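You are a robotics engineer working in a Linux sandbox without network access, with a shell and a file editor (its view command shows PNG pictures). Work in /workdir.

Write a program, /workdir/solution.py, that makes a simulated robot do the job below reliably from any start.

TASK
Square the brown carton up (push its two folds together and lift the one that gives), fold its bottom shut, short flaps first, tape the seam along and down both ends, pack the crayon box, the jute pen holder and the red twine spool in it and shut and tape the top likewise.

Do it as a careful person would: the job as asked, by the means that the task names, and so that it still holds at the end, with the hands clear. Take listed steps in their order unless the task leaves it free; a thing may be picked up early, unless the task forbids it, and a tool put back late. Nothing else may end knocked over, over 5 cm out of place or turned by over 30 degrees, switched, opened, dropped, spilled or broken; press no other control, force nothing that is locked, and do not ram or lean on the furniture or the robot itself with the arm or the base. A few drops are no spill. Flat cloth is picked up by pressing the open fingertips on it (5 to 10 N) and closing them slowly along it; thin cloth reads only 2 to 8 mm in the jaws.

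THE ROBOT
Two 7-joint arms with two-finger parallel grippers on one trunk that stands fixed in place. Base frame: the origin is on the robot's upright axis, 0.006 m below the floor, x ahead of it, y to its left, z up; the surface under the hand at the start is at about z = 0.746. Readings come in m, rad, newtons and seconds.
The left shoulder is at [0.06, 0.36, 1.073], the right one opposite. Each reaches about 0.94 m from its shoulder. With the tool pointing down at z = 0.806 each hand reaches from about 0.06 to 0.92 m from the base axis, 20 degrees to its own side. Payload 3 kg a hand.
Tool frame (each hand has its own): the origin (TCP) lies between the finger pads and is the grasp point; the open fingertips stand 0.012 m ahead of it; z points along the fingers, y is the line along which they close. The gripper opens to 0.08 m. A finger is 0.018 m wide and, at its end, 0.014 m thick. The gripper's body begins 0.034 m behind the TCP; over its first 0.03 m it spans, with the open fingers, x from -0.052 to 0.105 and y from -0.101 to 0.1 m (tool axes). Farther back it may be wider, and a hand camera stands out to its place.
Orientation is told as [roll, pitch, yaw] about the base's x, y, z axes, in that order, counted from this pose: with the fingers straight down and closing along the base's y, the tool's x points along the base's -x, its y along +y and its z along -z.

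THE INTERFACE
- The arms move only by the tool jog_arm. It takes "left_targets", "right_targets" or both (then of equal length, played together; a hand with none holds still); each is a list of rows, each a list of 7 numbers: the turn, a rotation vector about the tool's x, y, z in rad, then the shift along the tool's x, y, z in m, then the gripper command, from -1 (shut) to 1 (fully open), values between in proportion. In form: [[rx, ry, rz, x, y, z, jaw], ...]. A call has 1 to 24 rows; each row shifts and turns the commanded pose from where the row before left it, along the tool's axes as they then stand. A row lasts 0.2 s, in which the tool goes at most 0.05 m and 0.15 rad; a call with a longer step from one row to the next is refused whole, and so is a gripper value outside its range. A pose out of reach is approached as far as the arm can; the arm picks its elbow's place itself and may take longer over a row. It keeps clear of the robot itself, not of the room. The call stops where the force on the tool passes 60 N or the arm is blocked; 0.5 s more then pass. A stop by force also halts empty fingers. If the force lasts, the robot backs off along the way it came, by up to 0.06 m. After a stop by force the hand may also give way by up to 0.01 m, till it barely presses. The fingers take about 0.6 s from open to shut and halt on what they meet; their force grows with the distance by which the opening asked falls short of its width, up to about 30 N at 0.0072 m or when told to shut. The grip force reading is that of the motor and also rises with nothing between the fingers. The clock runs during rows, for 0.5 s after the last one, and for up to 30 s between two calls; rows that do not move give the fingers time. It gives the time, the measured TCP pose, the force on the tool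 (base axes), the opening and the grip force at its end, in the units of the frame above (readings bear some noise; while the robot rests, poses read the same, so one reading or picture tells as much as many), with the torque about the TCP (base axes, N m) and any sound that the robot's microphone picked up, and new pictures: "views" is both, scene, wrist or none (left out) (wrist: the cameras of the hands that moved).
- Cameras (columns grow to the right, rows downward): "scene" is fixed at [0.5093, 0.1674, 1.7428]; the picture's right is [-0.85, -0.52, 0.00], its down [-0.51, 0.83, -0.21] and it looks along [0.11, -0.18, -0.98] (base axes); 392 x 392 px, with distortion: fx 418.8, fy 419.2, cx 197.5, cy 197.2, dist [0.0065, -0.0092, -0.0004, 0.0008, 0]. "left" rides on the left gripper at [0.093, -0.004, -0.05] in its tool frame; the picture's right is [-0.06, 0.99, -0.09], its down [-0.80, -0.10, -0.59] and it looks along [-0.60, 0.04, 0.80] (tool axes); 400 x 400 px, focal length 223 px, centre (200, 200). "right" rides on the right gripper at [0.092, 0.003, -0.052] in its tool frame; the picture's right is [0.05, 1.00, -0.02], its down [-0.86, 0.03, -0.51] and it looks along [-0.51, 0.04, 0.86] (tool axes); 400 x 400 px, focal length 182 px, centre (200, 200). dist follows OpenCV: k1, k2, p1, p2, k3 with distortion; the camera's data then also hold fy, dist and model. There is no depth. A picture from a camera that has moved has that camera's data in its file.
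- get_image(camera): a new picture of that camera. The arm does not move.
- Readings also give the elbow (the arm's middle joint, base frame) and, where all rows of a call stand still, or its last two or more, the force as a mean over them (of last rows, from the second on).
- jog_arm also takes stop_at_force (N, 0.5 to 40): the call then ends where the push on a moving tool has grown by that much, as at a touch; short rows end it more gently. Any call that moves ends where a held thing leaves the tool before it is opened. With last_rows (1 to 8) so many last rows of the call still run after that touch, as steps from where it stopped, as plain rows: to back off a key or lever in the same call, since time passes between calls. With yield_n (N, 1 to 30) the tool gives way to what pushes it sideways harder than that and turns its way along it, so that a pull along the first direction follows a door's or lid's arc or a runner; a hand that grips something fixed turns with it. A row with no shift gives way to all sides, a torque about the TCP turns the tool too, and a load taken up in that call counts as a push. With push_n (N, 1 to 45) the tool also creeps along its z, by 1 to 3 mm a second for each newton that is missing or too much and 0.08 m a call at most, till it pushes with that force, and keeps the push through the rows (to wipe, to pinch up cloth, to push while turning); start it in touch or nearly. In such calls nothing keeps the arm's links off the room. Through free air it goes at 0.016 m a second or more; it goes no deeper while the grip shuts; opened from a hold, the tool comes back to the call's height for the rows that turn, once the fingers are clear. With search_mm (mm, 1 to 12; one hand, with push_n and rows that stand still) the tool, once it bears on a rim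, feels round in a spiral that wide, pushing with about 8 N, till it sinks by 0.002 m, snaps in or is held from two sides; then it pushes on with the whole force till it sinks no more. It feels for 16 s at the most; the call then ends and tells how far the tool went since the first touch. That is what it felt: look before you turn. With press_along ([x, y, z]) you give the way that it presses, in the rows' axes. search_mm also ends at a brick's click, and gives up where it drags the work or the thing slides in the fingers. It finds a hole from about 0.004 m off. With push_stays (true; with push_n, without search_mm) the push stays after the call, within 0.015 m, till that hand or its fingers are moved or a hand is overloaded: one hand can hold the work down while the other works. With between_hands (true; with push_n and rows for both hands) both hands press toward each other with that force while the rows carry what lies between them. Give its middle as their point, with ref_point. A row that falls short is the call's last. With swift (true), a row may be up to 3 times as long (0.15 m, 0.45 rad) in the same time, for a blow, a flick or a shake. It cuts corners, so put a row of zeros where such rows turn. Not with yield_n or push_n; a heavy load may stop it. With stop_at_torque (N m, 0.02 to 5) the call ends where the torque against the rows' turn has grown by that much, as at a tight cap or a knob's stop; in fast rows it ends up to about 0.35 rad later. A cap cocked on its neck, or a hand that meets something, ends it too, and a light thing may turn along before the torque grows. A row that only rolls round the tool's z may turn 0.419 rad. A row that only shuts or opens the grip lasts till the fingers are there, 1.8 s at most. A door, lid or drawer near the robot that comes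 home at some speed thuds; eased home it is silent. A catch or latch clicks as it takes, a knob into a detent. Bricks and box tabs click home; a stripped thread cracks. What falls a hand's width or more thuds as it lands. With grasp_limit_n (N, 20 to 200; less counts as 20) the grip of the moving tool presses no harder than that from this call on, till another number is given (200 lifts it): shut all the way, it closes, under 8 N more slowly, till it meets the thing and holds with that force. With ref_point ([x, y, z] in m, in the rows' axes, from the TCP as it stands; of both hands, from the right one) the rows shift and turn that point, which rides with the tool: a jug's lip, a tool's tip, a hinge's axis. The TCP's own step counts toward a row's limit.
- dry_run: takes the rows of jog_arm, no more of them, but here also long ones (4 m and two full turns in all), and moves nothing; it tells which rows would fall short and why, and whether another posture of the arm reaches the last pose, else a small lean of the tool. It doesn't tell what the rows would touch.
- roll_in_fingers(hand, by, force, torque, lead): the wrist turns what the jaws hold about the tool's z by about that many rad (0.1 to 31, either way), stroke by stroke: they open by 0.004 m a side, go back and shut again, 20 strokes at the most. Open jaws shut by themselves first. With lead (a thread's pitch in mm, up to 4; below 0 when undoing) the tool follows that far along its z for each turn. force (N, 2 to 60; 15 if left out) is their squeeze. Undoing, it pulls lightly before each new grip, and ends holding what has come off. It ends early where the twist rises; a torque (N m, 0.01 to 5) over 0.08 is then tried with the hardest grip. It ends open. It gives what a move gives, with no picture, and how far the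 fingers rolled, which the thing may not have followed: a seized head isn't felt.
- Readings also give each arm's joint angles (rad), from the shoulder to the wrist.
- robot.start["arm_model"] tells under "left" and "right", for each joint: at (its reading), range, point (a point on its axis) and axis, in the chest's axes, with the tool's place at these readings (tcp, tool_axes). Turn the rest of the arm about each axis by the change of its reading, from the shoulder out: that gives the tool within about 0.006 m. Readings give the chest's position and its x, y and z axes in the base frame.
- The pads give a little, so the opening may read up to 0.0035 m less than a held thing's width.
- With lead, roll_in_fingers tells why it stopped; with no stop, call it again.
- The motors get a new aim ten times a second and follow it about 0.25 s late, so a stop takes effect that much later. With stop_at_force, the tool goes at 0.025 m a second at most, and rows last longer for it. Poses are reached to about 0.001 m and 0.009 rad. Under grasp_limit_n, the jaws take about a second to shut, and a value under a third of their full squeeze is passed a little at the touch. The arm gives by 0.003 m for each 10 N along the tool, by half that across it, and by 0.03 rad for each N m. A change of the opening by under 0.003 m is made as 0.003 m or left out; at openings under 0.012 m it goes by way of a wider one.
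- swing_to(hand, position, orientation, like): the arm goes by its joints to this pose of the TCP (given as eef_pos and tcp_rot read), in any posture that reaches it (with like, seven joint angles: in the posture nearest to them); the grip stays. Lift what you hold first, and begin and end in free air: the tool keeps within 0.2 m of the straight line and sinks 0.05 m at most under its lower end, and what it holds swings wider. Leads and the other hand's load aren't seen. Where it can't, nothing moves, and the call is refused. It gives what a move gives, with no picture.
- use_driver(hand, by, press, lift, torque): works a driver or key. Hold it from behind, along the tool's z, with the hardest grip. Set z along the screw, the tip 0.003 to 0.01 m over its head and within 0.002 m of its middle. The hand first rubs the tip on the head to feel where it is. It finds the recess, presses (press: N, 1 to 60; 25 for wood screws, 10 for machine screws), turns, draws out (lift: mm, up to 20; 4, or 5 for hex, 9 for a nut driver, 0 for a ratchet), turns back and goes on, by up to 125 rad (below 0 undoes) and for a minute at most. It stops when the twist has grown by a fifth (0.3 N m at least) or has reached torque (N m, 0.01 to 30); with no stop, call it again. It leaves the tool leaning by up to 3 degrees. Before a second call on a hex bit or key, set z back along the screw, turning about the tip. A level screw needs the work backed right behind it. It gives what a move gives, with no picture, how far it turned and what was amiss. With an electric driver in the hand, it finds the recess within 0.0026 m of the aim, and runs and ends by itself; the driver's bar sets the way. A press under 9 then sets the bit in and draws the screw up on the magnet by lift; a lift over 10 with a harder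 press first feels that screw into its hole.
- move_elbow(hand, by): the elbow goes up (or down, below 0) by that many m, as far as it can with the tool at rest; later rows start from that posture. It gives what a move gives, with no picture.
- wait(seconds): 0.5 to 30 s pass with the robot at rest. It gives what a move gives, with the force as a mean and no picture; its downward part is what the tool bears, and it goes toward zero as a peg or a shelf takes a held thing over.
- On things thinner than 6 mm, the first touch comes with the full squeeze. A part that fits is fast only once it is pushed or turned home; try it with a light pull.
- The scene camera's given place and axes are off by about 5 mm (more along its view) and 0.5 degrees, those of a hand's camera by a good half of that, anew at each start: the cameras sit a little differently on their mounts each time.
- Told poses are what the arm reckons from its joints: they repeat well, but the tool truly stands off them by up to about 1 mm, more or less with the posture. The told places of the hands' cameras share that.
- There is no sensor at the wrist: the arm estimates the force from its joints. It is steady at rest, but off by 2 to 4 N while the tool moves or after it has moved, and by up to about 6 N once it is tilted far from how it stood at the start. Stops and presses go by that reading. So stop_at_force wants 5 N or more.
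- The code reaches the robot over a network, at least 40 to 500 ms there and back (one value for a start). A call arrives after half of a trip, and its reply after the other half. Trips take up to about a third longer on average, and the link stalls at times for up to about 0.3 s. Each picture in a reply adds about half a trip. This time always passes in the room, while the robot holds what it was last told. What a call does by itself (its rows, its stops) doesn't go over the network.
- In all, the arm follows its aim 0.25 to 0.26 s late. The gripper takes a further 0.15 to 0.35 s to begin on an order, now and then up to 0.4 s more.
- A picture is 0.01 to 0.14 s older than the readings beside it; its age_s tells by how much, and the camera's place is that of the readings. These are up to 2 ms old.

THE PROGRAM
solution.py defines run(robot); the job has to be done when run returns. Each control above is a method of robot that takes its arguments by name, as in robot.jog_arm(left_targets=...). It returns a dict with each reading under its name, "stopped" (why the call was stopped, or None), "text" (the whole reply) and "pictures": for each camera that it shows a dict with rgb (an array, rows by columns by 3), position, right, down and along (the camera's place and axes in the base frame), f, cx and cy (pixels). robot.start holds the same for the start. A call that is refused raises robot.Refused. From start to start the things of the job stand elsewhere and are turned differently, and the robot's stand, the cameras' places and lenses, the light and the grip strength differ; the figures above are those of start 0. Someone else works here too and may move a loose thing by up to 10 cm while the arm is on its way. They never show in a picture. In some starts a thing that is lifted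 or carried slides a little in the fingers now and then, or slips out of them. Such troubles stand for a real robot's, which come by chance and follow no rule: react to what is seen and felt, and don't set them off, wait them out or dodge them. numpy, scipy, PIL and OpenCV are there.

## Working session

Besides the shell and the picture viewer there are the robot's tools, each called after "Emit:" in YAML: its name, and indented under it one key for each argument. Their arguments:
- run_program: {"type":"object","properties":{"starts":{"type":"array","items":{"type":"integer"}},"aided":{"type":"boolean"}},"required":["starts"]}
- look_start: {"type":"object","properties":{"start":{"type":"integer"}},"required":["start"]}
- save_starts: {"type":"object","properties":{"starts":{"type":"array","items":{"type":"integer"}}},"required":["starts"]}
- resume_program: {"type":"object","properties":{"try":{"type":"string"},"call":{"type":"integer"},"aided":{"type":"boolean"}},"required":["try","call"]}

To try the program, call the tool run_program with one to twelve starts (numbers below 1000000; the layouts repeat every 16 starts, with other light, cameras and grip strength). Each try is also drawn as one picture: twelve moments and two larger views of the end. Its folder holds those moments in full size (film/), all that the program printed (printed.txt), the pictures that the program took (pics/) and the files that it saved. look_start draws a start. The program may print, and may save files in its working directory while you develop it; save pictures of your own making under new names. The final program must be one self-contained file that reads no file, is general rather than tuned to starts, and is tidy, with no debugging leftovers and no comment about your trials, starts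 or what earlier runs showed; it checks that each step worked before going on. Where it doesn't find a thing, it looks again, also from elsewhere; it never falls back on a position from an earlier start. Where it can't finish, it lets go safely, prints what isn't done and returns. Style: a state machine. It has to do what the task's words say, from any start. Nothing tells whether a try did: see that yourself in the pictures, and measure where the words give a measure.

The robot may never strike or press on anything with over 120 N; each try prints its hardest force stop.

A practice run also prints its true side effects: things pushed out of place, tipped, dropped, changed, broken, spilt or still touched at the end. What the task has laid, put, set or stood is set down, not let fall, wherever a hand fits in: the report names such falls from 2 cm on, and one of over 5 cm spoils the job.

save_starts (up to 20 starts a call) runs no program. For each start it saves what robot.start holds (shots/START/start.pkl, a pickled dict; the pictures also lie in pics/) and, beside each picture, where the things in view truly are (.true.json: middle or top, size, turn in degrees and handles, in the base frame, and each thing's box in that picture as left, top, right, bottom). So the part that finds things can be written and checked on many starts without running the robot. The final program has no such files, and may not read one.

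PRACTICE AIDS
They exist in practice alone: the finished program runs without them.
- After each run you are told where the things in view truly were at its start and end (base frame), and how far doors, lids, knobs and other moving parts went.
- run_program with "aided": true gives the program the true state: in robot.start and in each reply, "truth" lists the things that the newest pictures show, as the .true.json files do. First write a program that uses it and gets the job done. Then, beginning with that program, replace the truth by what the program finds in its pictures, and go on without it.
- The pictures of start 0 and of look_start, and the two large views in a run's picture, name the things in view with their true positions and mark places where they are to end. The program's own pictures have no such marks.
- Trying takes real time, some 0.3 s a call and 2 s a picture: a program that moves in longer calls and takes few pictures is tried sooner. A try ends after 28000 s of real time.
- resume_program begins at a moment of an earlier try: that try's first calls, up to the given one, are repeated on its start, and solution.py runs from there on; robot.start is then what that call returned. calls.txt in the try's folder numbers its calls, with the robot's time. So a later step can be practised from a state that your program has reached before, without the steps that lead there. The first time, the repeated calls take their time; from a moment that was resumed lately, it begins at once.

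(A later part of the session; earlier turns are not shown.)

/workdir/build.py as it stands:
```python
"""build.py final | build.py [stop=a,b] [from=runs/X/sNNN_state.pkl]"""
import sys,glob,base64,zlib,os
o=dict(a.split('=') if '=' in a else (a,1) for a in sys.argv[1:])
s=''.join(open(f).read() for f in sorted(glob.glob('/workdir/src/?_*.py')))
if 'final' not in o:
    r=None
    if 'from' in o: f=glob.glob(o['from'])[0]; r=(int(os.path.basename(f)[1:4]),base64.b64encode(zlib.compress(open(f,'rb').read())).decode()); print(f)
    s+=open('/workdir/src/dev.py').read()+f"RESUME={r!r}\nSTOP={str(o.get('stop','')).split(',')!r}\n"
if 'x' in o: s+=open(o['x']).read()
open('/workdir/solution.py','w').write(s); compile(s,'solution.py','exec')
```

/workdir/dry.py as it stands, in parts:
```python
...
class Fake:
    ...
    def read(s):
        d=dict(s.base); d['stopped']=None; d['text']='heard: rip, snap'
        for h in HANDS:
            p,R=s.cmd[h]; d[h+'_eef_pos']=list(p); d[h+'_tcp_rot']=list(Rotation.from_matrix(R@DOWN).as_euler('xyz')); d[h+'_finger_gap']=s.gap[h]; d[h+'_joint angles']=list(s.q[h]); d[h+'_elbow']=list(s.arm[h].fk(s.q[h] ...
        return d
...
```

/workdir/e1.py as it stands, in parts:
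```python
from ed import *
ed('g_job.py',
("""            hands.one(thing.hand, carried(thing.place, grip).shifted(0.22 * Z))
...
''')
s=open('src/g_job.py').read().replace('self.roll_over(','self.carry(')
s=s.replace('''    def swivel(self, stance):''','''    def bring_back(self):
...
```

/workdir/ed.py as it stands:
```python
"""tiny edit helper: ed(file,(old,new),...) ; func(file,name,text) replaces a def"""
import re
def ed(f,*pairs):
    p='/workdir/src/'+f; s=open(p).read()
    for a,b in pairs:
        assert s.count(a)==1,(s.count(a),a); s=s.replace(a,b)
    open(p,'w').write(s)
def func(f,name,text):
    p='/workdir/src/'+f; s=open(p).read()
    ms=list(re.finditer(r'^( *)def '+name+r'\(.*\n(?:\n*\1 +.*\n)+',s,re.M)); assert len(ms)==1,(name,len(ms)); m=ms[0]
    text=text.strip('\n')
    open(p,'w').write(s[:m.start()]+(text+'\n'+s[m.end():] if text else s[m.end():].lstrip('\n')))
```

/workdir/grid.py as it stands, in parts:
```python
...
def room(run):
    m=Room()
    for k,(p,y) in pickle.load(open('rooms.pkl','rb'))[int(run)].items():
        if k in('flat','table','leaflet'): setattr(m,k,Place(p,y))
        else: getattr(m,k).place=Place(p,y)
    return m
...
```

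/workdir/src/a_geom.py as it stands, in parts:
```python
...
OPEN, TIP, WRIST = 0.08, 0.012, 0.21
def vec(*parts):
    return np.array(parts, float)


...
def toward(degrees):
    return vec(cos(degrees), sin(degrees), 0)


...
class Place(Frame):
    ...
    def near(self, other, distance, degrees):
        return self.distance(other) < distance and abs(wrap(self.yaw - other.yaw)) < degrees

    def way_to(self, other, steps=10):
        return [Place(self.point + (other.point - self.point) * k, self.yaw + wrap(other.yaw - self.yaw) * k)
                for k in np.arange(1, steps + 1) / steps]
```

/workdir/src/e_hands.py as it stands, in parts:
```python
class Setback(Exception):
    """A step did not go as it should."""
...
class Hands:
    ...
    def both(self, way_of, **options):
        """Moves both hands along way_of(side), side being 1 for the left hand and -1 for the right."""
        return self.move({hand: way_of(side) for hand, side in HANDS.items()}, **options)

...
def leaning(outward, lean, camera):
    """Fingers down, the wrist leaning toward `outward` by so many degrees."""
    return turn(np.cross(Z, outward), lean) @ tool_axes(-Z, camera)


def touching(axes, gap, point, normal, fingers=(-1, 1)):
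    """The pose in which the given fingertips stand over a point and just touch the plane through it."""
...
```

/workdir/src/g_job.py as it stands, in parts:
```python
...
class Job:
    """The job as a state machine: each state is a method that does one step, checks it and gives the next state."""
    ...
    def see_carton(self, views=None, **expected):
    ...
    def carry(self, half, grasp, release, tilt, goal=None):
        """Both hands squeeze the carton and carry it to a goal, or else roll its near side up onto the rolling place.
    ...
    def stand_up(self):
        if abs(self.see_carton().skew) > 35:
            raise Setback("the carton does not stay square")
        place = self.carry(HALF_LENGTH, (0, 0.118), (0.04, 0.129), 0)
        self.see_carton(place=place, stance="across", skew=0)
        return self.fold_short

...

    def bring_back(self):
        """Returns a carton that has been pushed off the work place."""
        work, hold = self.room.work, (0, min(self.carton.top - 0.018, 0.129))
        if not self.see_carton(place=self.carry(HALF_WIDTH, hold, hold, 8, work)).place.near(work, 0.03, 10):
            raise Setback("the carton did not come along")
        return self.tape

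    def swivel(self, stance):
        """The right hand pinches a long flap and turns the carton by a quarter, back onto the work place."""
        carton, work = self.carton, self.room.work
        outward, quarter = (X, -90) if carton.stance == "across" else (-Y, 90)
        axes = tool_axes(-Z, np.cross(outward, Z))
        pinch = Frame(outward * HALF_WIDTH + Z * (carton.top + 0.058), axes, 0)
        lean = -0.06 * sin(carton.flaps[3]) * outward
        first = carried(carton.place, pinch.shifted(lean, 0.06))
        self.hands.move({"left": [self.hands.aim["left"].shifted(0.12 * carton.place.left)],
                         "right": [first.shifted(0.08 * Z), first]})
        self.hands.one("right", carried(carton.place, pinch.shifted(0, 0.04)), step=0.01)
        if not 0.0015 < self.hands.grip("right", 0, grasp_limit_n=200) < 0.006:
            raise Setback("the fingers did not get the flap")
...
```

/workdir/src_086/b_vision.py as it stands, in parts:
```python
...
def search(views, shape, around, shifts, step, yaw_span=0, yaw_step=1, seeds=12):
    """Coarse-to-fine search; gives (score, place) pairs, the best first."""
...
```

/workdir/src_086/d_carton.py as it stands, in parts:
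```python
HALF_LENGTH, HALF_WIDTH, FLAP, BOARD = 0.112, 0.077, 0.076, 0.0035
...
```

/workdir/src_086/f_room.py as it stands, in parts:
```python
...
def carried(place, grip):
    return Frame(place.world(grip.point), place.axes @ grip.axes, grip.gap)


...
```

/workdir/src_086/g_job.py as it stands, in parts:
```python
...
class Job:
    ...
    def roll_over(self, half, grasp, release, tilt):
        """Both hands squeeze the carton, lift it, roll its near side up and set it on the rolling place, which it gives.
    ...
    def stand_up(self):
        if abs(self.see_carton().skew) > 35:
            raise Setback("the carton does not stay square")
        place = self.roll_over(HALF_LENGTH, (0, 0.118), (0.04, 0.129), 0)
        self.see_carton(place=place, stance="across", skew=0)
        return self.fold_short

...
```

Emit:
resume_program:
  try: "087_start104"
  call: 267
  aided: true

```text
start 104: the program ran to its end; ended at 700 s after 82 calls; force stops 0; side effects: none; picture: runs/088_start104/film.png
truly, at the start (base frame, m): crayon box middle [0.751, -0.341, 0.742], turned -10.0 degrees; brown carton inside top [0.458, -0.413, 0.81], turned -132.0 degrees; jute pen holder middle [0.569, -0.279, 0.765], turned 153.0 degrees; red twine spool middle [0.693, -0.146, 0.753], turned 11.0 degrees; brown carton back bottom flap middle [0.324, -0.494, 0.742], turned to 0.0 degrees (shut 90.0, open 0.0); brown carton front bottom flap middle [0.425, -0.383, 0.733], turned to 0.0 degrees (shut 90.0, open 0.0); brown carton left bottom flap middle [0.451, -0.36, 0.739], turned to 0.0 degrees (shut 90.0, open 0.0); brown carton back wall middle [0.392, -0.556, 0.742], turned to 178.0 degrees (shut 90.0, open 0.0); brown carton right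 bottom flap middle [0.304, -0.523, 0.735], turned to -0.0 degrees (shut 90.0, open 0.0); brown carton left wall middle [0.516, -0.419, 0.739], turned to 2.0 degrees (shut 90.0, open 0.0); brown carton right wall middle [0.368, -0.582, 0.735], turned to 2.0 degrees (shut 90.0, open 0.0); brown carton back top flap middle [0.46, -0.617, 0.742], turned to 0.0 degrees (shut 90.0, open 0.0); brown carton left top flap middle [0.581, -0.477, 0.739], turned to 0.0 degrees (shut 90.0, open 0.0); brown carton front top flap middle [0.56, -0.506, 0.733], turned to 0.0 degrees (shut 90.0, open 0.0); brown carton right top flap middle [0.433, -0.64, 0.735], turned to -0.0 degrees (shut 90.0, open 0.0)
truly, at the end (base frame, m): brown carton middle [0.692, -0.162, 0.86], turned -164.0 degrees; crayon box middle [0.486, -0.912, 0.742], turned -10.0 degrees; brown carton inside top [0.712, -0.236, 0.907], turned -164.0 degrees; jute pen holder middle [0.258, -0.635, 0.765], turned 152.0 degrees; red twine spool middle [0.859, -0.147, 0.753], turned -1.0 degrees; brown carton right bottom flap middle [0.639, -0.258, 0.909], turned to 90.1 degrees (shut 90.0, open 0.0); brown carton back bottom flap middle [0.716, -0.275, 0.913], turned to 90.3 degrees (shut 90.0, open 0.0); brown carton front bottom flap middle [0.702, -0.199, 0.913], turned to 90.3 degrees (shut 90.0, open 0.0); brown carton back wall middle [0.727, -0.312, 0.86], turned to 92.6 degrees (shut 90.0, open 0.0); brown carton right wall middle [0.601, -0.267, 0.86], turned to 87.4 degrees (shut 90.0, open 0.0); brown carton right top flap middle [0.601, -0.267, 0.773], turned to 0.0 degrees (shut 90.0, open 0.0); brown carton back top flap middle [0.727, -0.312, 0.769], turned to 0.4 degrees (shut 90.0, open 0.0);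 brown carton front top flap middle [0.692, -0.162, 0.769], turned to 0.1 degrees (shut 90.0, open 0.0); carton leaflet middle [0.72, -0.707, 0.864], turned -129.0 degrees
truly, parts that move: brown carton back bottom flap turns from 90 (shut) to 0 (open) degrees: 0 at the start, 0 to 90.3 on the way, 90.3 at the end; brown carton front bottom flap turns from 90 (shut) to 0 (open) degrees: 0 at the start, 0 to 90.3 on the way, 90.3 at the end; brown carton left bottom flap turns from 90 (shut) to 0 (open) degrees: 0 at the start, 0 to 167.8 on the way, 90.1 at the end; brown carton back wall turns from 90 (shut) to 0 (open) degrees: 178 at the start, 84.3 to 178 on the way, 92.6 at the end; brown carton right bottom flap turns from 90 (shut) to 0 (open) degrees: -0 at the start, -0 to 170.3 on the way, 90.1 at the end; brown carton left wall turns from 90 (shut) to 0 (open) degrees: 2 at the start, 2 to 95.8 on the way, 87.4 at the end; brown carton right wall turns from 90 (shut) to 0 (open) degrees: 2 at the start, 2 to 95.8 on the way, 87.4 at the end; brown carton back top flap turns from 90 (shut) to 0 (open) degrees: 0 at the start, -1.1 to 1.1 on the way, 0.4 at the end
```

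```bash
cd /workdir && cut -c1-230 runs/088_start104/log.txt | head -32; grep '!!' runs/088_start104/log.txt | cut -c1-200
```

```text
== 267 tape t=542 BB=90 FB=90 LB=90 RB=90 LW=87 wall:726,-312,860/0 box:486,-912,742/-10 spool:859,-147,753/-1 holder:258,-635,765/152 leaflet:720,-707,864/-129
== 267 bring_back t=542 BB=90 FB=90 LB=90 RB=90 LW=87
  269 carry:1286 | l 672,-104,1000 F=-2,1,-2 g=30 | r 743,-370,1000 F=2,1,0 g=30   
  271 carry:1288 | l 673,-124,1003 e=-4,1,31 r=15 F=1,8,-4 g=30 | r 740,-361,984 e=2,-9,13 r=16 F=1,1,-1 g=30  row 4 (left hand): the arm was blocked (hand on something ou  the left wrist leant on something, up to 80 N
!! bring_back: stopped in row 4 (left hand): the arm was blocked (hand on something outside); the commanded pose is now the measured one
  272 retrace:549 | l 677,-120,1008 e=6,-16,8 r=17 F=-4,2,-2 g=30 | r 740,-362,982 e=-3,7,-18 r=16 F=2,1,0 g=30  row 1 (left hand): the arm was blocked; the commanded pose i  the left wrist leant on something, up to 26 N
  273 retrace:549 | l 669,-99,1001 F=-3,1,-1 g=30 | r 745,-377,1003 F=2,1,1 g=30    the left wrist leant on something, up to 7 N
  275 retrace:549 | l 543,-127,1131 F=-2,1,0 g=80 | r 628,-420,1131 F=2,0,1 g=80   
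  276 let_go:1636 | l 543,-127,1131 F=-2,1,0 g=80   
  277 let_go:1636 | r 628,-420,1131 F=2,0,1 g=80   
== 277 recover t=562 BB=90 FB=90 LB=90 RB=90 LW=87
  278 rest:972 | l 543,-123,1132 F=-3,0,-1 g=80 | r 624,-417,1131 F=1,2,0 g=80   
  > 282 fitted 0.44 along 707,-237,731/15.4 (48, -15, 51, 105) skew 2 moved 0,0 err -2,0
== 282 fold_long t=567 BB=90 FB=90 LB=90 RB=90 LW=87 carton:692,-162,860/-164/t90
  283 fold_long:1416 | l 677,-128,978 F=-2,0,-1 g=60 | r 737,-346,978 F=2,1,2 g=60   
  284 fold_long:1417 | l 694,-188,954 F=-3,0,0 g=60 | r 720,-285,954 F=2,1,2 g=60   
  285 fold_long:1421 | l 695,-195,930 e=0,-1,7 r=0 F=-4,-2,8 g=60 | r 719,-280,929 e=0,1,6 r=0 F=-3,3,14 g=60   
  286 fold_long:1422 | l 671,-108,1063 F=-2,0,-2 g=60 | r 743,-366,1063 F=2,2,-1 g=60   
  287 rest:972 | l 542,-122,1132 F=-3,1,-1 g=80 | r 624,-420,1132 F=1,1,0 g=80   
  > 291 fitted 0.45 along 708,-237,731/15.4 (48, 90, 51, 48) skew 2 moved 0,0 err -2,0
== 291 tape t=586 BB=90 FB=90 LB=90 RB=90 LW=87
== 291 bring_back t=586 BB=90 FB=90 LB=90 RB=90 LW=87
  293 carry:1286 | l 671,-104,1000 F=-3,0,-2 g=30 | r 744,-369,999 F=1,0,0 g=30   
  295 carry:1288 | l 674,-116,991 e=-3,10,20 r=18 F=-2,1,-2 g=30 | r 742,-362,986 e=3,-10,14 r=18 F=2,1,0 g=30  row 4 (left hand): the arm was blocked; the commanded pose i  the left wrist leant on something, up to 25 N
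!! bring_back: stopped in row 4 (left hand): the arm was blocked; the commanded pose is now the measured one
  296 retrace:549 | l 671,-104,1000 F=-3,0,-2 g=30 | r 743,-368,1001 F=1,1,1 g=30    the left wrist leant on something, up to 14 N
  297 retrace:549 | l 669,-98,1003 F=-1,0,-1 g=30 | r 746,-376,1003 F=1,2,0 g=30   
  299 retrace:549 | l 543,-123,1132 F=-2,1,-1 g=80 | r 624,-418,1131 F=1,0,1 g=80   
  300 let_go:1636 | l 543,-123,1132 F=-2,1,-1 g=80   
  301 let_go:1636 | r 624,-418,1131 F=1,0,1 g=80   
== 301 recover t=607 BB=90 FB=90 LB=90 RB=90 LW=87
  302 rest:972 | l 543,-123,1132 F=-2,1,-1 g=80 | r 624,-418,1131 F=1,0,1 g=80   
!! bring_back: stopped in row 4 (left hand): the arm was blocked (hand on something outside); the commanded pose is now the measured one
!! bring_back: stopped in row 4 (left hand): the arm was blocked; the commanded pose is now the measured one
!! bring_back: stopped in row 4 (left hand): the arm was blocked; the commanded pose is now the measured one
!! bring_back: stopped in row 4 (left hand): the arm was blocked (hand on something outside); the commanded pose is now the measured one
!! Not done: shutting and taping the bottom, packing the crayon box, packing the twine spool, packing the pen holder, shutting and taping the top
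```

```bash
cd /workdir && python3 - <<'E'
from ed import *
import re
old=open('src_086/g_job.py').read()
m=re.search(r'^( *)def roll_over\(.*\n(?:\n*\1 +.*\n)+',old,re.M)
func('g_job.py','carry',m[0])
func('g_job.py','bring_back','''    def bring_back(self):
        """The hands take a carton that has been pushed away by its long walls and return it to the work place."""
        place, work = self.carton.place, self.room.work

        def hold(side, off, rise):
            point = vec(0, side * (HALF_WIDTH + off), self.carton.top - 0.018 + rise)
            return touching(leaning(side * Y, 10, side * Y), OPEN, point, side * Y)

        def through(*stations, **pace):
            self.hands.both(lambda side: [carried(at, hold(side, *how)) for at, *how in stations], **pace)

        through((place, 0.02, 0.12), (place, 0.02, 0))
        through((place, -0.003, 0), *((at, -0.003, 0.005) for at in place.way_to(work)), (work, -0.003, 0), step=0.01)
        self.hands.trail.clear()
        through((work, 0.02, 0), (work, 0.02, 0.12))
        if not self.see_carton(place=work).place.near(work, 0.03, 10):
            raise Setback("the carton did not come along")
        return self.tape
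''')
s=open('src/g_job.py').read().replace('self.carry(','self.roll_over(')
open('src/g_job.py','w').write(s)
E
python3 build.py from=runs/087_start104/s267_tape.pkl stop=tip_on_end
```

```text
runs/087_start104/s267_tape.pkl
```

Emit:
resume_program:
  try: "087_start104"
  call: 267
  aided: true

```text
start 104: the program ran to its end; ended at 685 s after 82 calls; force stops 0; side effects: none; picture: runs/089_start104/film.png
truly, at the start (base frame, m): crayon box middle [0.751, -0.341, 0.742], turned -10.0 degrees; brown carton inside top [0.458, -0.413, 0.81], turned -132.0 degrees; jute pen holder middle [0.569, -0.279, 0.765], turned 153.0 degrees; red twine spool middle [0.693, -0.146, 0.753], turned 11.0 degrees; brown carton back bottom flap middle [0.324, -0.494, 0.742], turned to 0.0 degrees (shut 90.0, open 0.0); brown carton front bottom flap middle [0.425, -0.383, 0.733], turned to 0.0 degrees (shut 90.0, open 0.0); brown carton left bottom flap middle [0.451, -0.36, 0.739], turned to 0.0 degrees (shut 90.0, open 0.0); brown carton back wall middle [0.392, -0.556, 0.742], turned to 178.0 degrees (shut 90.0, open 0.0); brown carton right bottom flap middle [0.304, -0.523, 0.735], turned to -0.0 degrees (shut 90.0, open 0.0); brown carton left wall middle [0.516, -0.419, 0.739], turned to 2.0 degrees (shut 90.0, open 0.0); brown carton right wall middle [0.368, -0.582, 0.735], turned to 2.0 degrees (shut 90.0, open 0.0); brown carton back top flap middle [0.46, -0.617, 0.742], turned to 0.0 degrees (shut 90.0, open 0.0); brown carton left top flap middle [0.581, -0.477, 0.739], turned to 0.0 degrees (shut 90.0, open 0.0); brown carton front top flap middle [0.56, -0.506, 0.733], turned to 0.0 degrees (shut 90.0, open 0.0); brown carton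 right top flap middle [0.433, -0.64, 0.735], turned to -0.0 degrees (shut 90.0, open 0.0)
truly, at the end (base frame, m): brown carton middle [0.62, -0.18, 0.86], turned -178.0 degrees; crayon box middle [0.486, -0.912, 0.742], turned -10.0 degrees; brown carton inside top [0.622, -0.257, 0.907], turned -178.0 degrees; jute pen holder middle [0.258, -0.635, 0.765], turned 152.0 degrees; red twine spool middle [0.859, -0.147, 0.753], turned -1.0 degrees; brown carton right bottom flap middle [0.546, -0.261, 0.909], turned to 90.0 degrees (shut 90.0, open 0.0); brown carton back bottom flap middle [0.617, -0.295, 0.913], turned to 90.3 degrees (shut 90.0, open 0.0); brown carton front bottom flap middle [0.621, -0.218, 0.913], turned to 90.3 degrees (shut 90.0, open 0.0); brown carton right wall middle [0.507, -0.261, 0.86], turned to 87.4 degrees (shut 90.0, open 0.0); brown carton back wall middle [0.619, -0.334, 0.86], turned to 92.6 degrees (shut 90.0, open 0.0); brown carton right top flap middle [0.507, -0.261, 0.773], turned to 0.0 degrees (shut 90.0, open 0.0); brown carton back top flap middle [0.619, -0.333, 0.769], turned to 0.4 degrees (shut 90.0, open 0.0); brown carton front top flap middle [0.62, -0.18, 0.769], turned to -0.1 degrees (shut 90.0, open 0.0)
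truly, parts that move: brown carton back bottom flap turns from 90 (shut) to 0 (open) degrees: 0 at the start, 0 to 90.3 on the way, 90.3 at the end; brown carton front bottom flap turns from 90 (shut) to 0 (open) degrees: 0 at the start, 0 to 90.3 on the way, 90.3 at the end; brown carton left bottom flap turns from 90 (shut) to 0 (open) degrees: 0 at the start, 0 to 0 on the way, 0 at the end; brown carton back wall turns from 90 (shut) to 0 (open) degrees: 178 at the start, 92.6 to 178 on the way, 92.6 at the end; brown carton right bottom flap turns from 90 (shut) to 0 (open) degrees: -0 at the start, -0 to 90.1 on the way, 90 at the end; brown carton left wall turns from 90 (shut) to 0 (open) degrees: 2 at the start, 2 to 2 on the way, 2 at the end; brown carton right wall turns from 90 (shut) to 0 (open) degrees: 2 at the start, 2 to 87.4 on the way, 87.4 at the end; brown carton back top flap turns from 90 (shut) to 0 (open) degrees: 0 at the start, 0 to 0.4 on the way, 0.4 at the end
```

```bash
cd /workdir && cut -c1-200 runs/089_start104/log.txt | grep -v "push_at\|find\|polish" | head -90
```

```text
== 267 tape t=542 BB=90 FB=90 RB=90 carton:692,-162,860/-164/t90 wall:726,-312,860/0 box:486,-912,742/-10 spool:859,-147,753/-1 holder:258,-635,765/152 leaflet:720,-707,864/-129
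== 267 bring_back t=542 BB=90 FB=90 RB=90
  268 bring_back:1324 | l 679,-133,909 F=-2,1,-2 g=80 | r 736,-341,909 F=1,2,1 g=80   
  269 bring_back:1325 | l 555,-171,912 e=3,4,3 r=1 F=-2,10,4 g=80 | r 558,-349,909 e=0,-4,0 r=1 F=1,-11,2 g=80   carton:629,-180,860/-179/t90 wall:626,-334,860/0
  270 bring_back:1327 | l 551,-152,1028 F=-1,-1,0 g=80 | r 559,-368,1028 F=1,0,0 g=80   
  271 rest:972 | l 420,-111,1130 F=-3,0,0 g=80 | r 432,-418,1131 F=-1,0,1 g=80   
  > 275 fitted 0.42 along 626,-257,731/2.2 (54, 84, 48, 105) skew 2 moved 71,1 err 0,0
!! bring_back: the carton did not come along
  276 let_go:1645 | l 421,-111,1131 F=-2,0,-1 g=80   
  277 let_go:1645 | r 433,-417,1131 F=2,0,1 g=80   
== 277 recover t=559 BB=90 FB=90 RB=90
  278 rest:972 | l 491,-109,1130 F=-2,0,0 g=80 | r 503,-416,1131 F=2,0,0 g=80   
  > 282 fitted 0.43 along 625,-256,731/1.0 (48, 84, 51, 105) skew 2 moved -1,1 err -2,1
== 282 fold_long t=564 BB=90 FB=90 RB=90
  283 fold_long:1425 | l 623,-143,978 F=-2,-1,-1 g=60 | r 627,-370,978 F=1,1,-1 g=60   
  284 fold_long:1426 | l 624,-206,954 F=-3,0,-1 g=60 | r 625,-306,955 F=3,0,1 g=60   
  285 fold_long:1430 | l 624,-212,930 e=0,-1,7 r=0 F=-3,-3,8 g=60 | r 626,-300,929 e=0,1,6 r=0 F=-1,5,16 g=60   
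  286 fold_long:1431 | l 623,-122,1062 F=-1,0,-2 g=60 | r 628,-390,1063 F=2,1,0 g=60   
  287 rest:972 | l 494,-104,1131 F=0,0,-1 g=80 | r 498,-412,1132 F=1,1,-1 g=80   
  > 291 fitted 0.43 along 626,-256,731/1.4 (48, 84, 105, 48) skew 2 moved 1,0 err -1,1
== 291 tape t=583 BB=90 FB=90 RB=90
== 291 bring_back t=583 BB=90 FB=90 RB=90
  292 bring_back:1324 | l 623,-148,908 F=-2,0,0 g=80 | r 628,-364,909 F=2,1,1 g=80   
  293 bring_back:1325 | l 553,-171,908 e=1,4,-1 r=1 F=-3,13,0 g=80 | r 558,-350,909 e=0,-5,0 r=1 F=2,-14,1 g=80   carton:623,-181,860/-178/t90 wall:622,-334,860/0
  294 bring_back:1327 | l 550,-152,1029 F=-2,-1,-2 g=80 | r 558,-367,1029 F=0,0,0 g=80   
  295 rest:972 | l 421,-112,1131 F=-2,0,-2 g=80 | r 432,-417,1130 F=0,-1,3 g=80   
  > 299 fitted 0.46 along 622,-257,731/2.5 (54, 165, 105, 51) skew 2 moved 67,1 err 0,0
!! bring_back: the carton did not come along
  300 let_go:1645 | l 421,-112,1131 F=-1,0,-2 g=80   
  301 let_go:1645 | r 432,-418,1131 F=0,2,1 g=80   
== 301 recover t=600 BB=90 FB=90 RB=90
  302 rest:972 | l 487,-110,1131 F=-3,-1,-2 g=80 | r 500,-416,1131 F=1,1,-1 g=80   
  > 306 fitted 0.43 along 623,-258,731/2.8 (48, -18, 105, 51) skew 2 moved 0,-1 err 0,-1
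== 306 fold_long t=605 BB=90 FB=90 RB=90
  307 fold_long:1425 | l 617,-145,979 F=-3,0,-1 g=60 | r 628,-371,978 F=0,-1,-1 g=60   
  308 fold_long:1426 | l 621,-208,955 F=-3,0,0 g=60 | r 625,-308,956 F=2,1,1 g=60   
  309 fold_long:1430 | l 621,-214,930 e=0,-1,7 r=0 F=-1,-2,7 g=59 | r 625,-302,929 e=0,0,6 r=0 F=-2,2,16 g=60   
  310 fold_long:1431 | l 616,-124,1063 F=-2,0,-2 g=60 | r 629,-392,1063 F=1,1,0 g=60   
  311 rest:972 | l 487,-110,1131 F=-1,0,-1 g=80 | r 502,-417,1131 F=1,1,2 g=80   
  > 315 fitted 0.42 along 621,-258,731/2.8 (48, 84, 105, 51) skew 2 moved -1,0 err 0,-1
== 315 tape t=626 BB=90 FB=90 RB=90
== 315 bring_back t=626 BB=90 FB=90 RB=90
  316 bring_back:1324 | l 616,-150,910 F=-2,0,0 g=80 | r 626,-366,909 F=0,1,1 g=80   
  317 bring_back:1325 | l 554,-170,907 e=2,5,-1 r=1 F=-2,13,-1 g=80 | r 559,-349,909 e=1,-4,1 r=0 F=2,-12,2 g=80   
  318 bring_back:1327 | l 551,-152,1029 F=-3,0,-2 g=80 | r 559,-368,1029 F=1,-1,0 g=80   
  319 rest:972 | l 422,-111,1131 F=-2,0,-2 g=80 | r 432,-418,1131 F=0,0,2 g=80   
  > 323 fitted 0.44 along 622,-256,731/3.0 (54, 165, 105, 51) skew 2 moved 67,1 err 0,0
!! bring_back: the carton did not come along
  324 let_go:1645 | l 421,-111,1131 F=-1,0,0 g=80   
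  325 let_go:1645 | r 432,-418,1131 F=0,1,1 g=80   
== 325 recover t=642 BB=90 FB=90 RB=90 carton:623,-179,860/-178/t90
  326 rest:972 | l 485,-111,1131 F=-1,0,0 g=80 | r 501,-417,1131 F=1,0,0 g=80   
  > 330 fitted 0.42 along 622,-257,731/3.0 (48, -18, 105, 51) skew 2 moved 0,-1 err 0,-1
== 330 fold_long t=648 BB=90 FB=90 RB=90
  331 fold_long:1425 | l 616,-144,979 F=-2,0,-1 g=60 | r 628,-371,978 F=1,0,2 g=60   
  332 fold_long:1426 | l 619,-207,955 F=-2,0,-1 g=60 | r 625,-307,955 F=1,-2,0 g=60   
  333 fold_long:1430 | l 620,-212,930 e=0,0,7 r=0 F=-1,-2,7 g=60 | r 625,-301,929 e=0,0,6 r=0 F=0,3,15 g=60   
  334 fold_long:1431 | l 616,-123,1063 F=-2,0,-1 g=60 | r 629,-391,1064 F=2,1,0 g=60   
  335 rest:972 | l 486,-109,1132 F=-2,0,-1 g=80 | r 502,-417,1132 F=2,0,1 g=80   
  > 339 fitted 0.42 along 621,-257,731/3.4 (48, 90, 105, 51) skew 2 moved -1,0 err -1,-1
== 339 tape t=668 BB=90 FB=90 RB=90
== 339 bring_back t=668 BB=90 FB=90 RB=90
  340 bring_back:1324 | l 615,-149,908 F=-3,-1,0 g=80 | r 628,-365,909 F=0,-1,1 g=80   
  341 bring_back:1325 | l 554,-170,908 e=2,5,-1 r=0 F=-3,12,0 g=80 | r 558,-350,910 e=0,-5,1 r=0 F=1,-10,1 g=80   
  342 bring_back:1327 | l 551,-152,1028 F=-1,0,-1 g=80 | r 559,-368,1028 F=2,-1,2 g=80   
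  343 rest:972 | l 422,-111,1131 F=-2,0,0 g=80 | r 432,-418,1131 F=2,1,1 g=80   
  > 347 fitted 0.44 along 619,-257,731/3.1 (54, 165, 105, 51) skew 3 moved 64,0 err 0,0
!! bring_back: the carton did not come along
  348 let_go:1645 | l 421,-111,1131 F=-2,0,0 g=80   
  349 let_go:1645 | r 432,-418,1130 F=-1,0,2 g=80   
!! Not done: shutting and taping the bottom, packing the crayon box, packing the twine spool, packing the pen holder, shutting and taping the top
== end 349 BB=90 FB=90 RB=90 carton:620,-180,860/-178/t90 wall:619,-334,860/0
```

```bash
cd /workdir && python3 - <<'E'
from ed import *
func('g_job.py','bring_back','''    def bring_back(self):
        """The hands straddle two opposite corners of a carton that has been pushed away, and slide it to the work place."""
        place, work = self.carton.place, self.room.work

        def hold(side, off, rise=0.0):
            outward, corner = side * toward(135), vec(-side * HALF_LENGTH, side * HALF_WIDTH, self.carton.top - 0.018 + rise)
            return touching(leaning(outward, 12, outward), 0.05, corner + (off - 0.025) * outward, outward)

        def through(*stations, **pace):
            self.hands.both(lambda side: [carried(at, hold(side, *how)) for at, *how in stations], **pace)

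        through((place, 0.018, 0.12), (place, 0.018))
        through(*((at, -0.002) for at in (place, *place.way_to(work))), (work, 0.018), step=0.008)
        self.hands.trail.clear()
        through((work, 0.018, 0.12))
        if not self.see_carton(place=work).place.near(work, 0.03, 10):
            raise Setback("the carton did not come along")
        return self.tape
''')
E
python3 build.py from=runs/087_start104/s267_tape.pkl stop=tip_on_end
```

```text
runs/087_start104/s267_tape.pkl
```

Emit:
resume_program:
  try: "087_start104"
  call: 267
  aided: true

```text
start 104: the program ran to its end; ended at 646 s after 58 calls; force stops 0; side effects: none; picture: runs/090_start104/film.png
truly, at the start (base frame, m): crayon box middle [0.751, -0.341, 0.742], turned -10.0 degrees; brown carton inside top [0.458, -0.413, 0.81], turned -132.0 degrees; jute pen holder middle [0.569, -0.279, 0.765], turned 153.0 degrees; red twine spool middle [0.693, -0.146, 0.753], turned 11.0 degrees; brown carton back bottom flap middle [0.324, -0.494, 0.742], turned to 0.0 degrees (shut 90.0, open 0.0); brown carton front bottom flap middle [0.425, -0.383, 0.733], turned to 0.0 degrees (shut 90.0, open 0.0); brown carton left bottom flap middle [0.451, -0.36, 0.739], turned to 0.0 degrees (shut 90.0, open 0.0); brown carton back wall middle [0.392, -0.556, 0.742], turned to 178.0 degrees (shut 90.0, open 0.0); brown carton right bottom flap middle [0.304, -0.523, 0.735], turned to -0.0 degrees (shut 90.0, open 0.0); brown carton left wall middle [0.516, -0.419, 0.739], turned to 2.0 degrees (shut 90.0, open 0.0); brown carton right wall middle [0.368, -0.582, 0.735], turned to 2.0 degrees (shut 90.0, open 0.0); brown carton back top flap middle [0.46, -0.617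, 0.742], turned to 0.0 degrees (shut 90.0, open 0.0); brown carton left top flap middle [0.581, -0.477, 0.739], turned to 0.0 degrees (shut 90.0, open 0.0); brown carton front top flap middle [0.56, -0.506, 0.733], turned to 0.0 degrees (shut 90.0, open 0.0); brown carton right top flap middle [0.433, -0.64, 0.735], turned to -0.0 degrees (shut 90.0, open 0.0)
truly, at the end (base frame, m): brown carton middle [0.692, -0.162, 0.86], turned -164.0 degrees; crayon box middle [0.486, -0.912, 0.742], turned -10.0 degrees; brown carton inside top [0.712, -0.236, 0.907], turned -164.0 degrees; jute pen holder middle [0.258, -0.635, 0.765], turned 152.0 degrees; red twine spool middle [0.859, -0.147, 0.753], turned -1.0 degrees; brown carton right bottom flap middle [0.638, -0.258, 0.909], turned to 90.1 degrees (shut 90.0, open 0.0); brown carton back bottom flap middle [0.716, -0.275, 0.913], turned to 90.3 degrees (shut 90.0, open 0.0); brown carton front bottom flap middle [0.702, -0.199, 0.913], turned to 90.3 degrees (shut 90.0, open 0.0); brown carton back wall middle [0.726, -0.312, 0.86], turned to 92.6 degrees (shut 90.0, open 0.0); brown carton right wall middle [0.601, -0.267, 0.86], turned to 87.4 degrees (shut 90.0, open 0.0); brown carton right top flap middle [0.601, -0.267, 0.773], turned to 0.0 degrees (shut 90.0, open 0.0); brown carton back top flap middle [0.726, -0.312, 0.769], turned to 0.2 degrees (shut 90.0, open 0.0); brown carton front top flap middle [0.692, -0.162, 0.769], turned to 0.1 degrees (shut 90.0, open 0.0); carton leaflet middle [0.72, -0.707, 0.864], turned -129.0 degrees
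truly, parts that move: brown carton back bottom flap turns from 90 (shut) to 0 (open) degrees: 0 at the start, 0 to 90.3 on the way, 90.3 at the end; brown carton front bottom flap turns from 90 (shut) to 0 (open) degrees: 0 at the start, 0 to 90.3 on the way, 90.3 at the end; brown carton left bottom flap turns from 90 (shut) to 0 (open) degrees: 0 at the start, 0 to 0 on the way, 0 at the end; brown carton back wall turns from 90 (shut) to 0 (open) degrees: 178 at the start, 92.6 to 178 on the way, 92.6 at the end; brown carton right bottom flap turns from 90 (shut) to 0 (open) degrees: -0 at the start, -0 to 90.1 on the way, 90.1 at the end; brown carton left wall turns from 90 (shut) to 0 (open) degrees: 2 at the start, 2 to 2 on the way, 2 at the end; brown carton right wall turns from 90 (shut) to 0 (open) degrees: 2 at the start, 2 to 87.4 on the way, 87.4 at the end; brown carton back top flap turns from 90 (shut) to 0 (open) degrees: 0 at the start, 0 to 0.3 on the way, 0.2 at the end
```

```bash
cd /workdir && cut -c1-170 runs/090_start104/log.txt | grep -v "push_at\|find\|polish\|rest:\|approach" | head -48
```

```text
== 267 tape t=542 BB=90 FB=90 RB=90 carton:692,-162,860/-164/t90 wall:726,-312,860/0 box:486,-912,742/-10 spool:859,-147,753/-1 holder:258,-635,765/152 leaflet:720,-707,8
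== 267 bring_back t=542 BB=90 FB=90 RB=90
  268 bring_back:1324 | l 572,-184,1038 e=-3,6,130 r=1 F=-3,1,-2 g=50 | r 810,-303,1042 e=-29,-19,134 r=11 F=1,0,2 g=50   
!! bring_back: the left hand fell short
  269 retrace:549 | l 573,-185,1038 e=30,-59,-93 r=8 F=-1,0,0 g=50 | r 810,-303,1042 e=182,117,-89 r=73 F=2,1,2 g=50   
  270 let_go:1645 | l 573,-184,1080 F=-1,-1,-1 g=80   
  271 let_go:1645 | r 808,-302,1051 e=-2,1,-29 r=0 F=0,0,2 g=80   
== 271 recover t=548 BB=90 FB=90 RB=90
  > 276 fitted 0.45 along 707,-237,731/15.4 (48, -15, 51, 105) skew 2 moved 0,0 err -2,0
== 276 fold_long t=552 BB=90 FB=90 RB=90
  277 fold_long:1425 | l 677,-128,978 F=-2,1,-2 g=60 | r 737,-346,979 F=2,0,2 g=60   
  278 fold_long:1426 | l 694,-189,954 F=-3,0,-1 g=60 | r 720,-285,955 F=2,2,1 g=60   
  279 fold_long:1430 | l 696,-195,930 e=0,-1,7 r=1 F=-2,-1,7 g=60 | r 719,-279,929 e=0,1,6 r=0 F=-1,3,12 g=60   
  280 fold_long:1431 | l 672,-108,1063 F=-2,0,-1 g=60 | r 742,-366,1063 F=1,1,0 g=60   
  > 285 fitted 0.44 along 707,-237,731/15.4 (48, -15, 51, 105) skew 2 moved 0,0 err -2,0
== 285 tape t=572 BB=90 FB=90 RB=90
== 285 bring_back t=572 BB=90 FB=90 RB=90
  286 bring_back:1324 | l 572,-185,1038 e=-3,6,129 r=1 F=-2,0,-1 g=50 | r 809,-301,1042 e=-30,-17,134 r=11 F=-1,1,2 g=50   
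!! bring_back: the left hand fell short
  287 retrace:549 | l 572,-184,1038 e=30,-61,-93 r=8 F=-2,0,-2 g=50 | r 809,-300,1041 e=185,119,-90 r=75 F=0,1,2 g=50   
  288 let_go:1645 | l 572,-184,1082 F=-2,1,-1 g=80   
  289 let_go:1645 | r 808,-301,1048 e=0,-1,-32 r=0 F=-1,0,1 g=80   
== 289 recover t=579 BB=90 FB=90 RB=90
  > 294 fitted 0.44 along 707,-237,731/15.4 (48, -15, 51, 105) skew 2 moved 0,0 err -2,0
== 294 fold_long t=584 BB=90 FB=90 RB=90
  295 fold_long:1425 | l 677,-128,978 F=-2,1,-2 g=60 | r 737,-346,978 F=0,2,0 g=60   
  296 fold_long:1426 | l 693,-189,955 F=-2,0,-1 g=60 | r 720,-285,955 F=1,0,2 g=60   
  297 fold_long:1430 | l 695,-194,930 e=0,-1,6 r=0 F=-2,-1,7 g=60 | r 719,-279,929 e=0,1,6 r=0 F=-1,3,12 g=60   
  298 fold_long:1431 | l 671,-108,1062 F=-2,0,-1 g=60 | r 742,-366,1064 F=2,1,0 g=60   
  > 303 fitted 0.45 along 707,-237,731/15.1 (84, 90, 51, 48) skew 2 moved 0,0 err -2,0
== 303 tape t=603 BB=90 FB=90 RB=90
== 303 bring_back t=603 BB=90 FB=90 RB=90
  304 bring_back:1324 | l 572,-184,1038 e=-3,6,130 r=1 F=-2,0,0 g=50 | r 809,-302,1042 e=-29,-18,134 r=11 F=1,1,1 g=50   
!! bring_back: the left hand fell short
  305 retrace:549 | l 572,-184,1038 e=30,-60,-93 r=8 F=-2,0,0 g=50 | r 809,-301,1040 e=186,117,-90 r=74 F=0,0,1 g=50   
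  306 let_go:1645 | l 572,-184,1080 F=-2,0,-1 g=80   
  307 let_go:1645 | r 807,-302,1050 e=-2,-1,-30 r=0 F=0,1,2 g=80   
== 307 recover t=611 BB=90 FB=90 RB=90
  > 312 fitted 0.45 along 707,-236,731/15.4 (84, 90, 51, 48) skew 2 moved 0,0 err -1,1
== 312 fold_long t=617 BB=90 FB=90 RB=90
  313 fold_long:1425 | l 677,-127,977 F=-2,0,-2 g=60 | r 737,-346,977 F=3,1,2 g=60   
  314 fold_long:1426 | l 693,-188,955 F=-3,1,-2 g=60 | r 721,-285,955 F=2,1,1 g=60   
  315 fold_long:1430 | l 695,-194,930 e=0,-1,7 r=0 F=-2,-2,7 g=59 | r 719,-279,929 e=0,1,6 r=0 F=-2,2,14 g=60   
  316 fold_long:1431 | l 671,-107,1062 F=-2,0,-1 g=60 | r 743,-366,1063 F=0,2,2 g=60   
  > 321 fitted 0.45 along 707,-237,731/15.1 (48, -15, 51, 105) skew 2 moved 0,-1 err -2,0
== 321 tape t=637 BB=90 FB=90 RB=90
== 321 bring_back t=637 BB=90 FB=90 RB=90
  322 bring_back:1324 | l 572,-184,1038 e=-3,6,129 r=1 F=-1,0,-2 g=50 | r 809,-302,1042 e=-30,-18,133 r=11 F=1,0,0 g=50   
```

```bash
cd /workdir && python3 - <<'E'
from ed import *
ed('g_job.py',("leaning(outward, 12, outward), 0.05, corner","leaning(outward, 12 if side > 0 else 0, outward), 0.05, corner"),("(place, 0.018, 0.12), (place, 0.018)","(place, 0.018, 0.08), (place, 0.018)"))
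E
ls runs/070_start25/s1[5-9]*; grep "^==" runs/070_start25/log.txt | tail -8 | cut -c1-150; cat build.py; cat > x1.py <<'E'
def _r(j):
    j.lost=None; j.room.rolling=j.room.work; j.see_carton(); return j.tape
_r.__name__='recover'; Job.recover=_r
_b=Job.bring_back
def _bb(j): _b(j)
_bb.__name__='bring_back'; Job.bring_back=_bb
E
```

```text
runs/070_start25/s155_recover.pkl
runs/070_start25/s160_fold_long.pkl
runs/070_start25/s169_tape.pkl
== 169 tape t=337 BB=48 FB=48 LB=90 RB=92 FT=1 LW=88
== 217 recover t=395 BB=48 FB=48 LB=90 RB=92 FT=1 LW=88
== 222 fold_long t=399 BB=48 FB=48 LB=90 RB=92 FT=1 LW=88
== 231 tape t=419 BB=50 FB=50 LB=90 RB=92 FT=1 LW=88 wall:484,-7,870/0
== 279 recover t=477 BB=50 FB=50 LB=90 RB=92 FT=1 LW=88
== 284 fold_long t=481 BB=50 FB=50 LB=90 RB=92 FT=1 LW=88
== 293 tape t=502 BB=51 FB=51 LB=90 RB=92 FT=2 LW=88 carton:476,147,870/-175/t90
== end 341 BB=51 FB=51 LB=90 RB=92 FT=2 LW=88
"""build.py final | build.py [stop=a,b] [from=runs/X/sNNN_state.pkl]"""
import sys,glob,base64,zlib,os
o=dict(a.split('=') if '=' in a else (a,1) for a in sys.argv[1:])
s=''.join(open(f).read() for f in sorted(glob.glob('/workdir/src/?_*.py')))
if 'final' not in o:
    r=None
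    if 'from' in o: f=glob.glob(o['from'])[0]; r=(int(os.path.basename(f)[1:4]),base64.b64encode(zlib.compress(open(f,'rb').read())).decode()); print(f)
    s+=open('/workdir/src/dev.py').read()+f"RESUME={r!r}\nSTOP={str(o.get('stop','')).split(',')!r}\n"
if 'x' in o: s+=open(o['x']).read()
open('/workdir/solution.py','w').write(s); compile(s,'solution.py','exec')
```

```bash
cd /workdir && python3 build.py from=runs/070_start25/s155_recover.pkl x=x1.py
```

```text
runs/070_start25/s155_recover.pkl
```

Emit:
resume_program:
  try: "070_start25"
  call: 155
  aided: true

```text
start 25: the program ran to its end; ended at 333 s after 13 calls; force stops 0; side effects: none; picture: runs/091_start25/film.png
truly, at the start (base frame, m): brown carton middle [0.494, -0.051, 0.743], turned -87.0 degrees; crayon box middle [0.675, 0.24, 0.754], turned -153.0 degrees; brown carton inside top [0.447, -0.053, 0.82], turned -87.0 degrees; jute pen holder middle [0.54, 0.223, 0.777], turned 162.0 degrees; red twine spool middle [0.486, 0.124, 0.763], turned -13.0 degrees; brown carton back top flap middle [0.594, -0.195, 0.752], turned to 0.0 degrees (shut 90.0, open 0.0); brown carton right top flap middle [0.592, -0.23, 0.746], turned to -0.0 degrees (shut 90.0, open 0.0); brown carton back wall middle [0.503, -0.2, 0.752], turned to 178.0 degrees (shut 90.0, open 0.0); carton leaflet middle [0.833, -0.125, 0.874], turned -95.0 degrees; brown carton right wall middle [0.505, -0.236, 0.746], turned to 2.0 degrees (shut 90.0, open 0.0); brown carton front top flap middle [0.585, -0.045, 0.743], turned to 0.0 degrees (shut 90.0, open 0.0); red tape gun middle [0.536, -0.422, 0.77], turned 64.0 degrees; brown carton left top flap middle [0.579, -0.01, 0.75], turned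 to 0.0 degrees (shut 90.0, open 0.0); brown carton back bottom flap middle [0.412, -0.206, 0.752], turned to 0.0 degrees (shut 90.0, open 0.0); brown carton right bottom flap middle [0.417, -0.24, 0.746], turned to -0.0 degrees (shut 90.0, open 0.0); brown carton left wall middle [0.492, -0.016, 0.75], turned to 2.0 degrees (shut 90.0, open 0.0)
truly, at the end (base frame, m): brown carton middle [0.47, 0.111, 0.87], turned 178.0 degrees; crayon box middle [0.695, 0.234, 0.754], turned -135.0 degrees; jute pen holder middle [0.402, 0.332, 0.777], turned 161.0 degrees; red twine spool middle [0.541, 0.367, 0.763], turned -13.0 degrees; brown carton front bottom flap middle [0.469, 0.083, 0.95], turned to 45.4 degrees (shut 90.0, open 0.0); brown carton back bottom flap middle [0.46, -0.015, 0.95], turned to 45.5 degrees (shut 90.0, open 0.0); brown carton right bottom flap middle [0.391, 0.035, 0.919], turned to 91.5 degrees (shut 90.0, open 0.0); brown carton right wall middle [0.353, 0.037, 0.87], turned to 87.4 degrees (shut 90.0, open 0.0); brown carton back wall middle [0.459, -0.043, 0.87], turned to 92.6 degrees (shut 90.0, open 0.0); brown carton left bottom flap middle [0.539, 0.033, 0.919], turned to 90.4 degrees (shut 90.0, open 0.0); brown carton right top flap middle [0.353, 0.037, 0.783], turned to -0.0 degrees (shut 90.0, open 0.0); brown carton front top flap middle [0.47, 0.111, 0.779], turned to -1.0 degrees (shut 90.0, open 0.0); brown carton back top flap middle [0.459, -0.042, 0.779], turned to 1.3 degrees (shut 90.0, open 0.0)
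truly, parts that move: brown carton back top flap turns from 90 (shut) to 0 (open) degrees: 0 at the start, -0.3 to 1.3 on the way, 1.3 at the end; brown carton right top flap turns from 90 (shut) to 0 (open) degrees: -0 at the start, -0 to -0 on the way, -0 at the end; brown carton back wall turns from 90 (shut) to 0 (open) degrees: 178 at the start, 86 to 178 on the way, 92.6 at the end; brown carton right wall turns from 90 (shut) to 0 (open) degrees: 2 at the start, 2 to 94 on the way, 87.4 at the end; brown carton front top flap turns from 90 (shut) to 0 (open) degrees: 0 at the start, -1 to 1.1 on the way, -1 at the end; brown carton left top flap turns from 90 (shut) to 0 (open) degrees: 0 at the start, 0 to 0 on the way, 0 at the end; brown carton back bottom flap turns from 90 (shut) to 0 (open) degrees: 0 at the start, -0.1 to 90.3 on the way, 45.5 at the end; brown carton right bottom flap turns from 90 (shut) to 0 (open) degrees: -0 at the start, -0 to 172 on the way, 91.5 at the end
```

```bash
cd /workdir && cut -c1-220 runs/091_start25/log.txt | grep -v "push_at\|find\|polish\|rest:\|approach" | head -20
```

```text
== 155 recover t=310 BB=45 FB=45 LB=90 RB=92 FT=1 LW=87 carton:474,146,870/-173/t90 wall:486,-7,870/0 gun:669,-88,791/167/t90 box:695,234,754/-135 spool:541,367,763/-13 holder:402,332,777/161
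  > 160 fitted 0.46 along 481,71,742/5.9 (90, 135, 48, 45) skew 3 moved 9,39 err 1,2
== 160 tape t=316 BB=45 FB=45 LB=90 RB=92 FT=1 LW=87
== 160 bring_back t=316 BB=45 FB=45 LB=90 RB=92 FT=1 LW=87
  161 bring_back:1324 | l 359,140,919 F=0,-2,2 g=50 | r 602,5,920 F=0,0,1 g=50   BB=49
  162 bring_back:1325 | l 359,122,919 F=1,-3,1 g=50 | r 570,-60,919 F=-2,0,0 g=50   BB=46 carton:470,111,870/178/t90 wall:459,-43,870/0 gun:667,-89,791/174/t90
  163 bring_back:1327 | l 359,122,1040 F=1,-2,0 g=50 | r 569,-60,1040 F=0,-1,1 g=50   
  > 168 fitted 0.45 along 465,36,742/-2.6 (87, 135, 48, 45) skew 3 moved 0,6 err 1,2
!! Not done: shutting and taping the bottom, packing the crayon box, packing the twine spool, packing the pen holder, shutting and taping the top
== end 168 BB=46 FB=45 LB=90 RB=92 BT=1 FT=-1 LW=87
```

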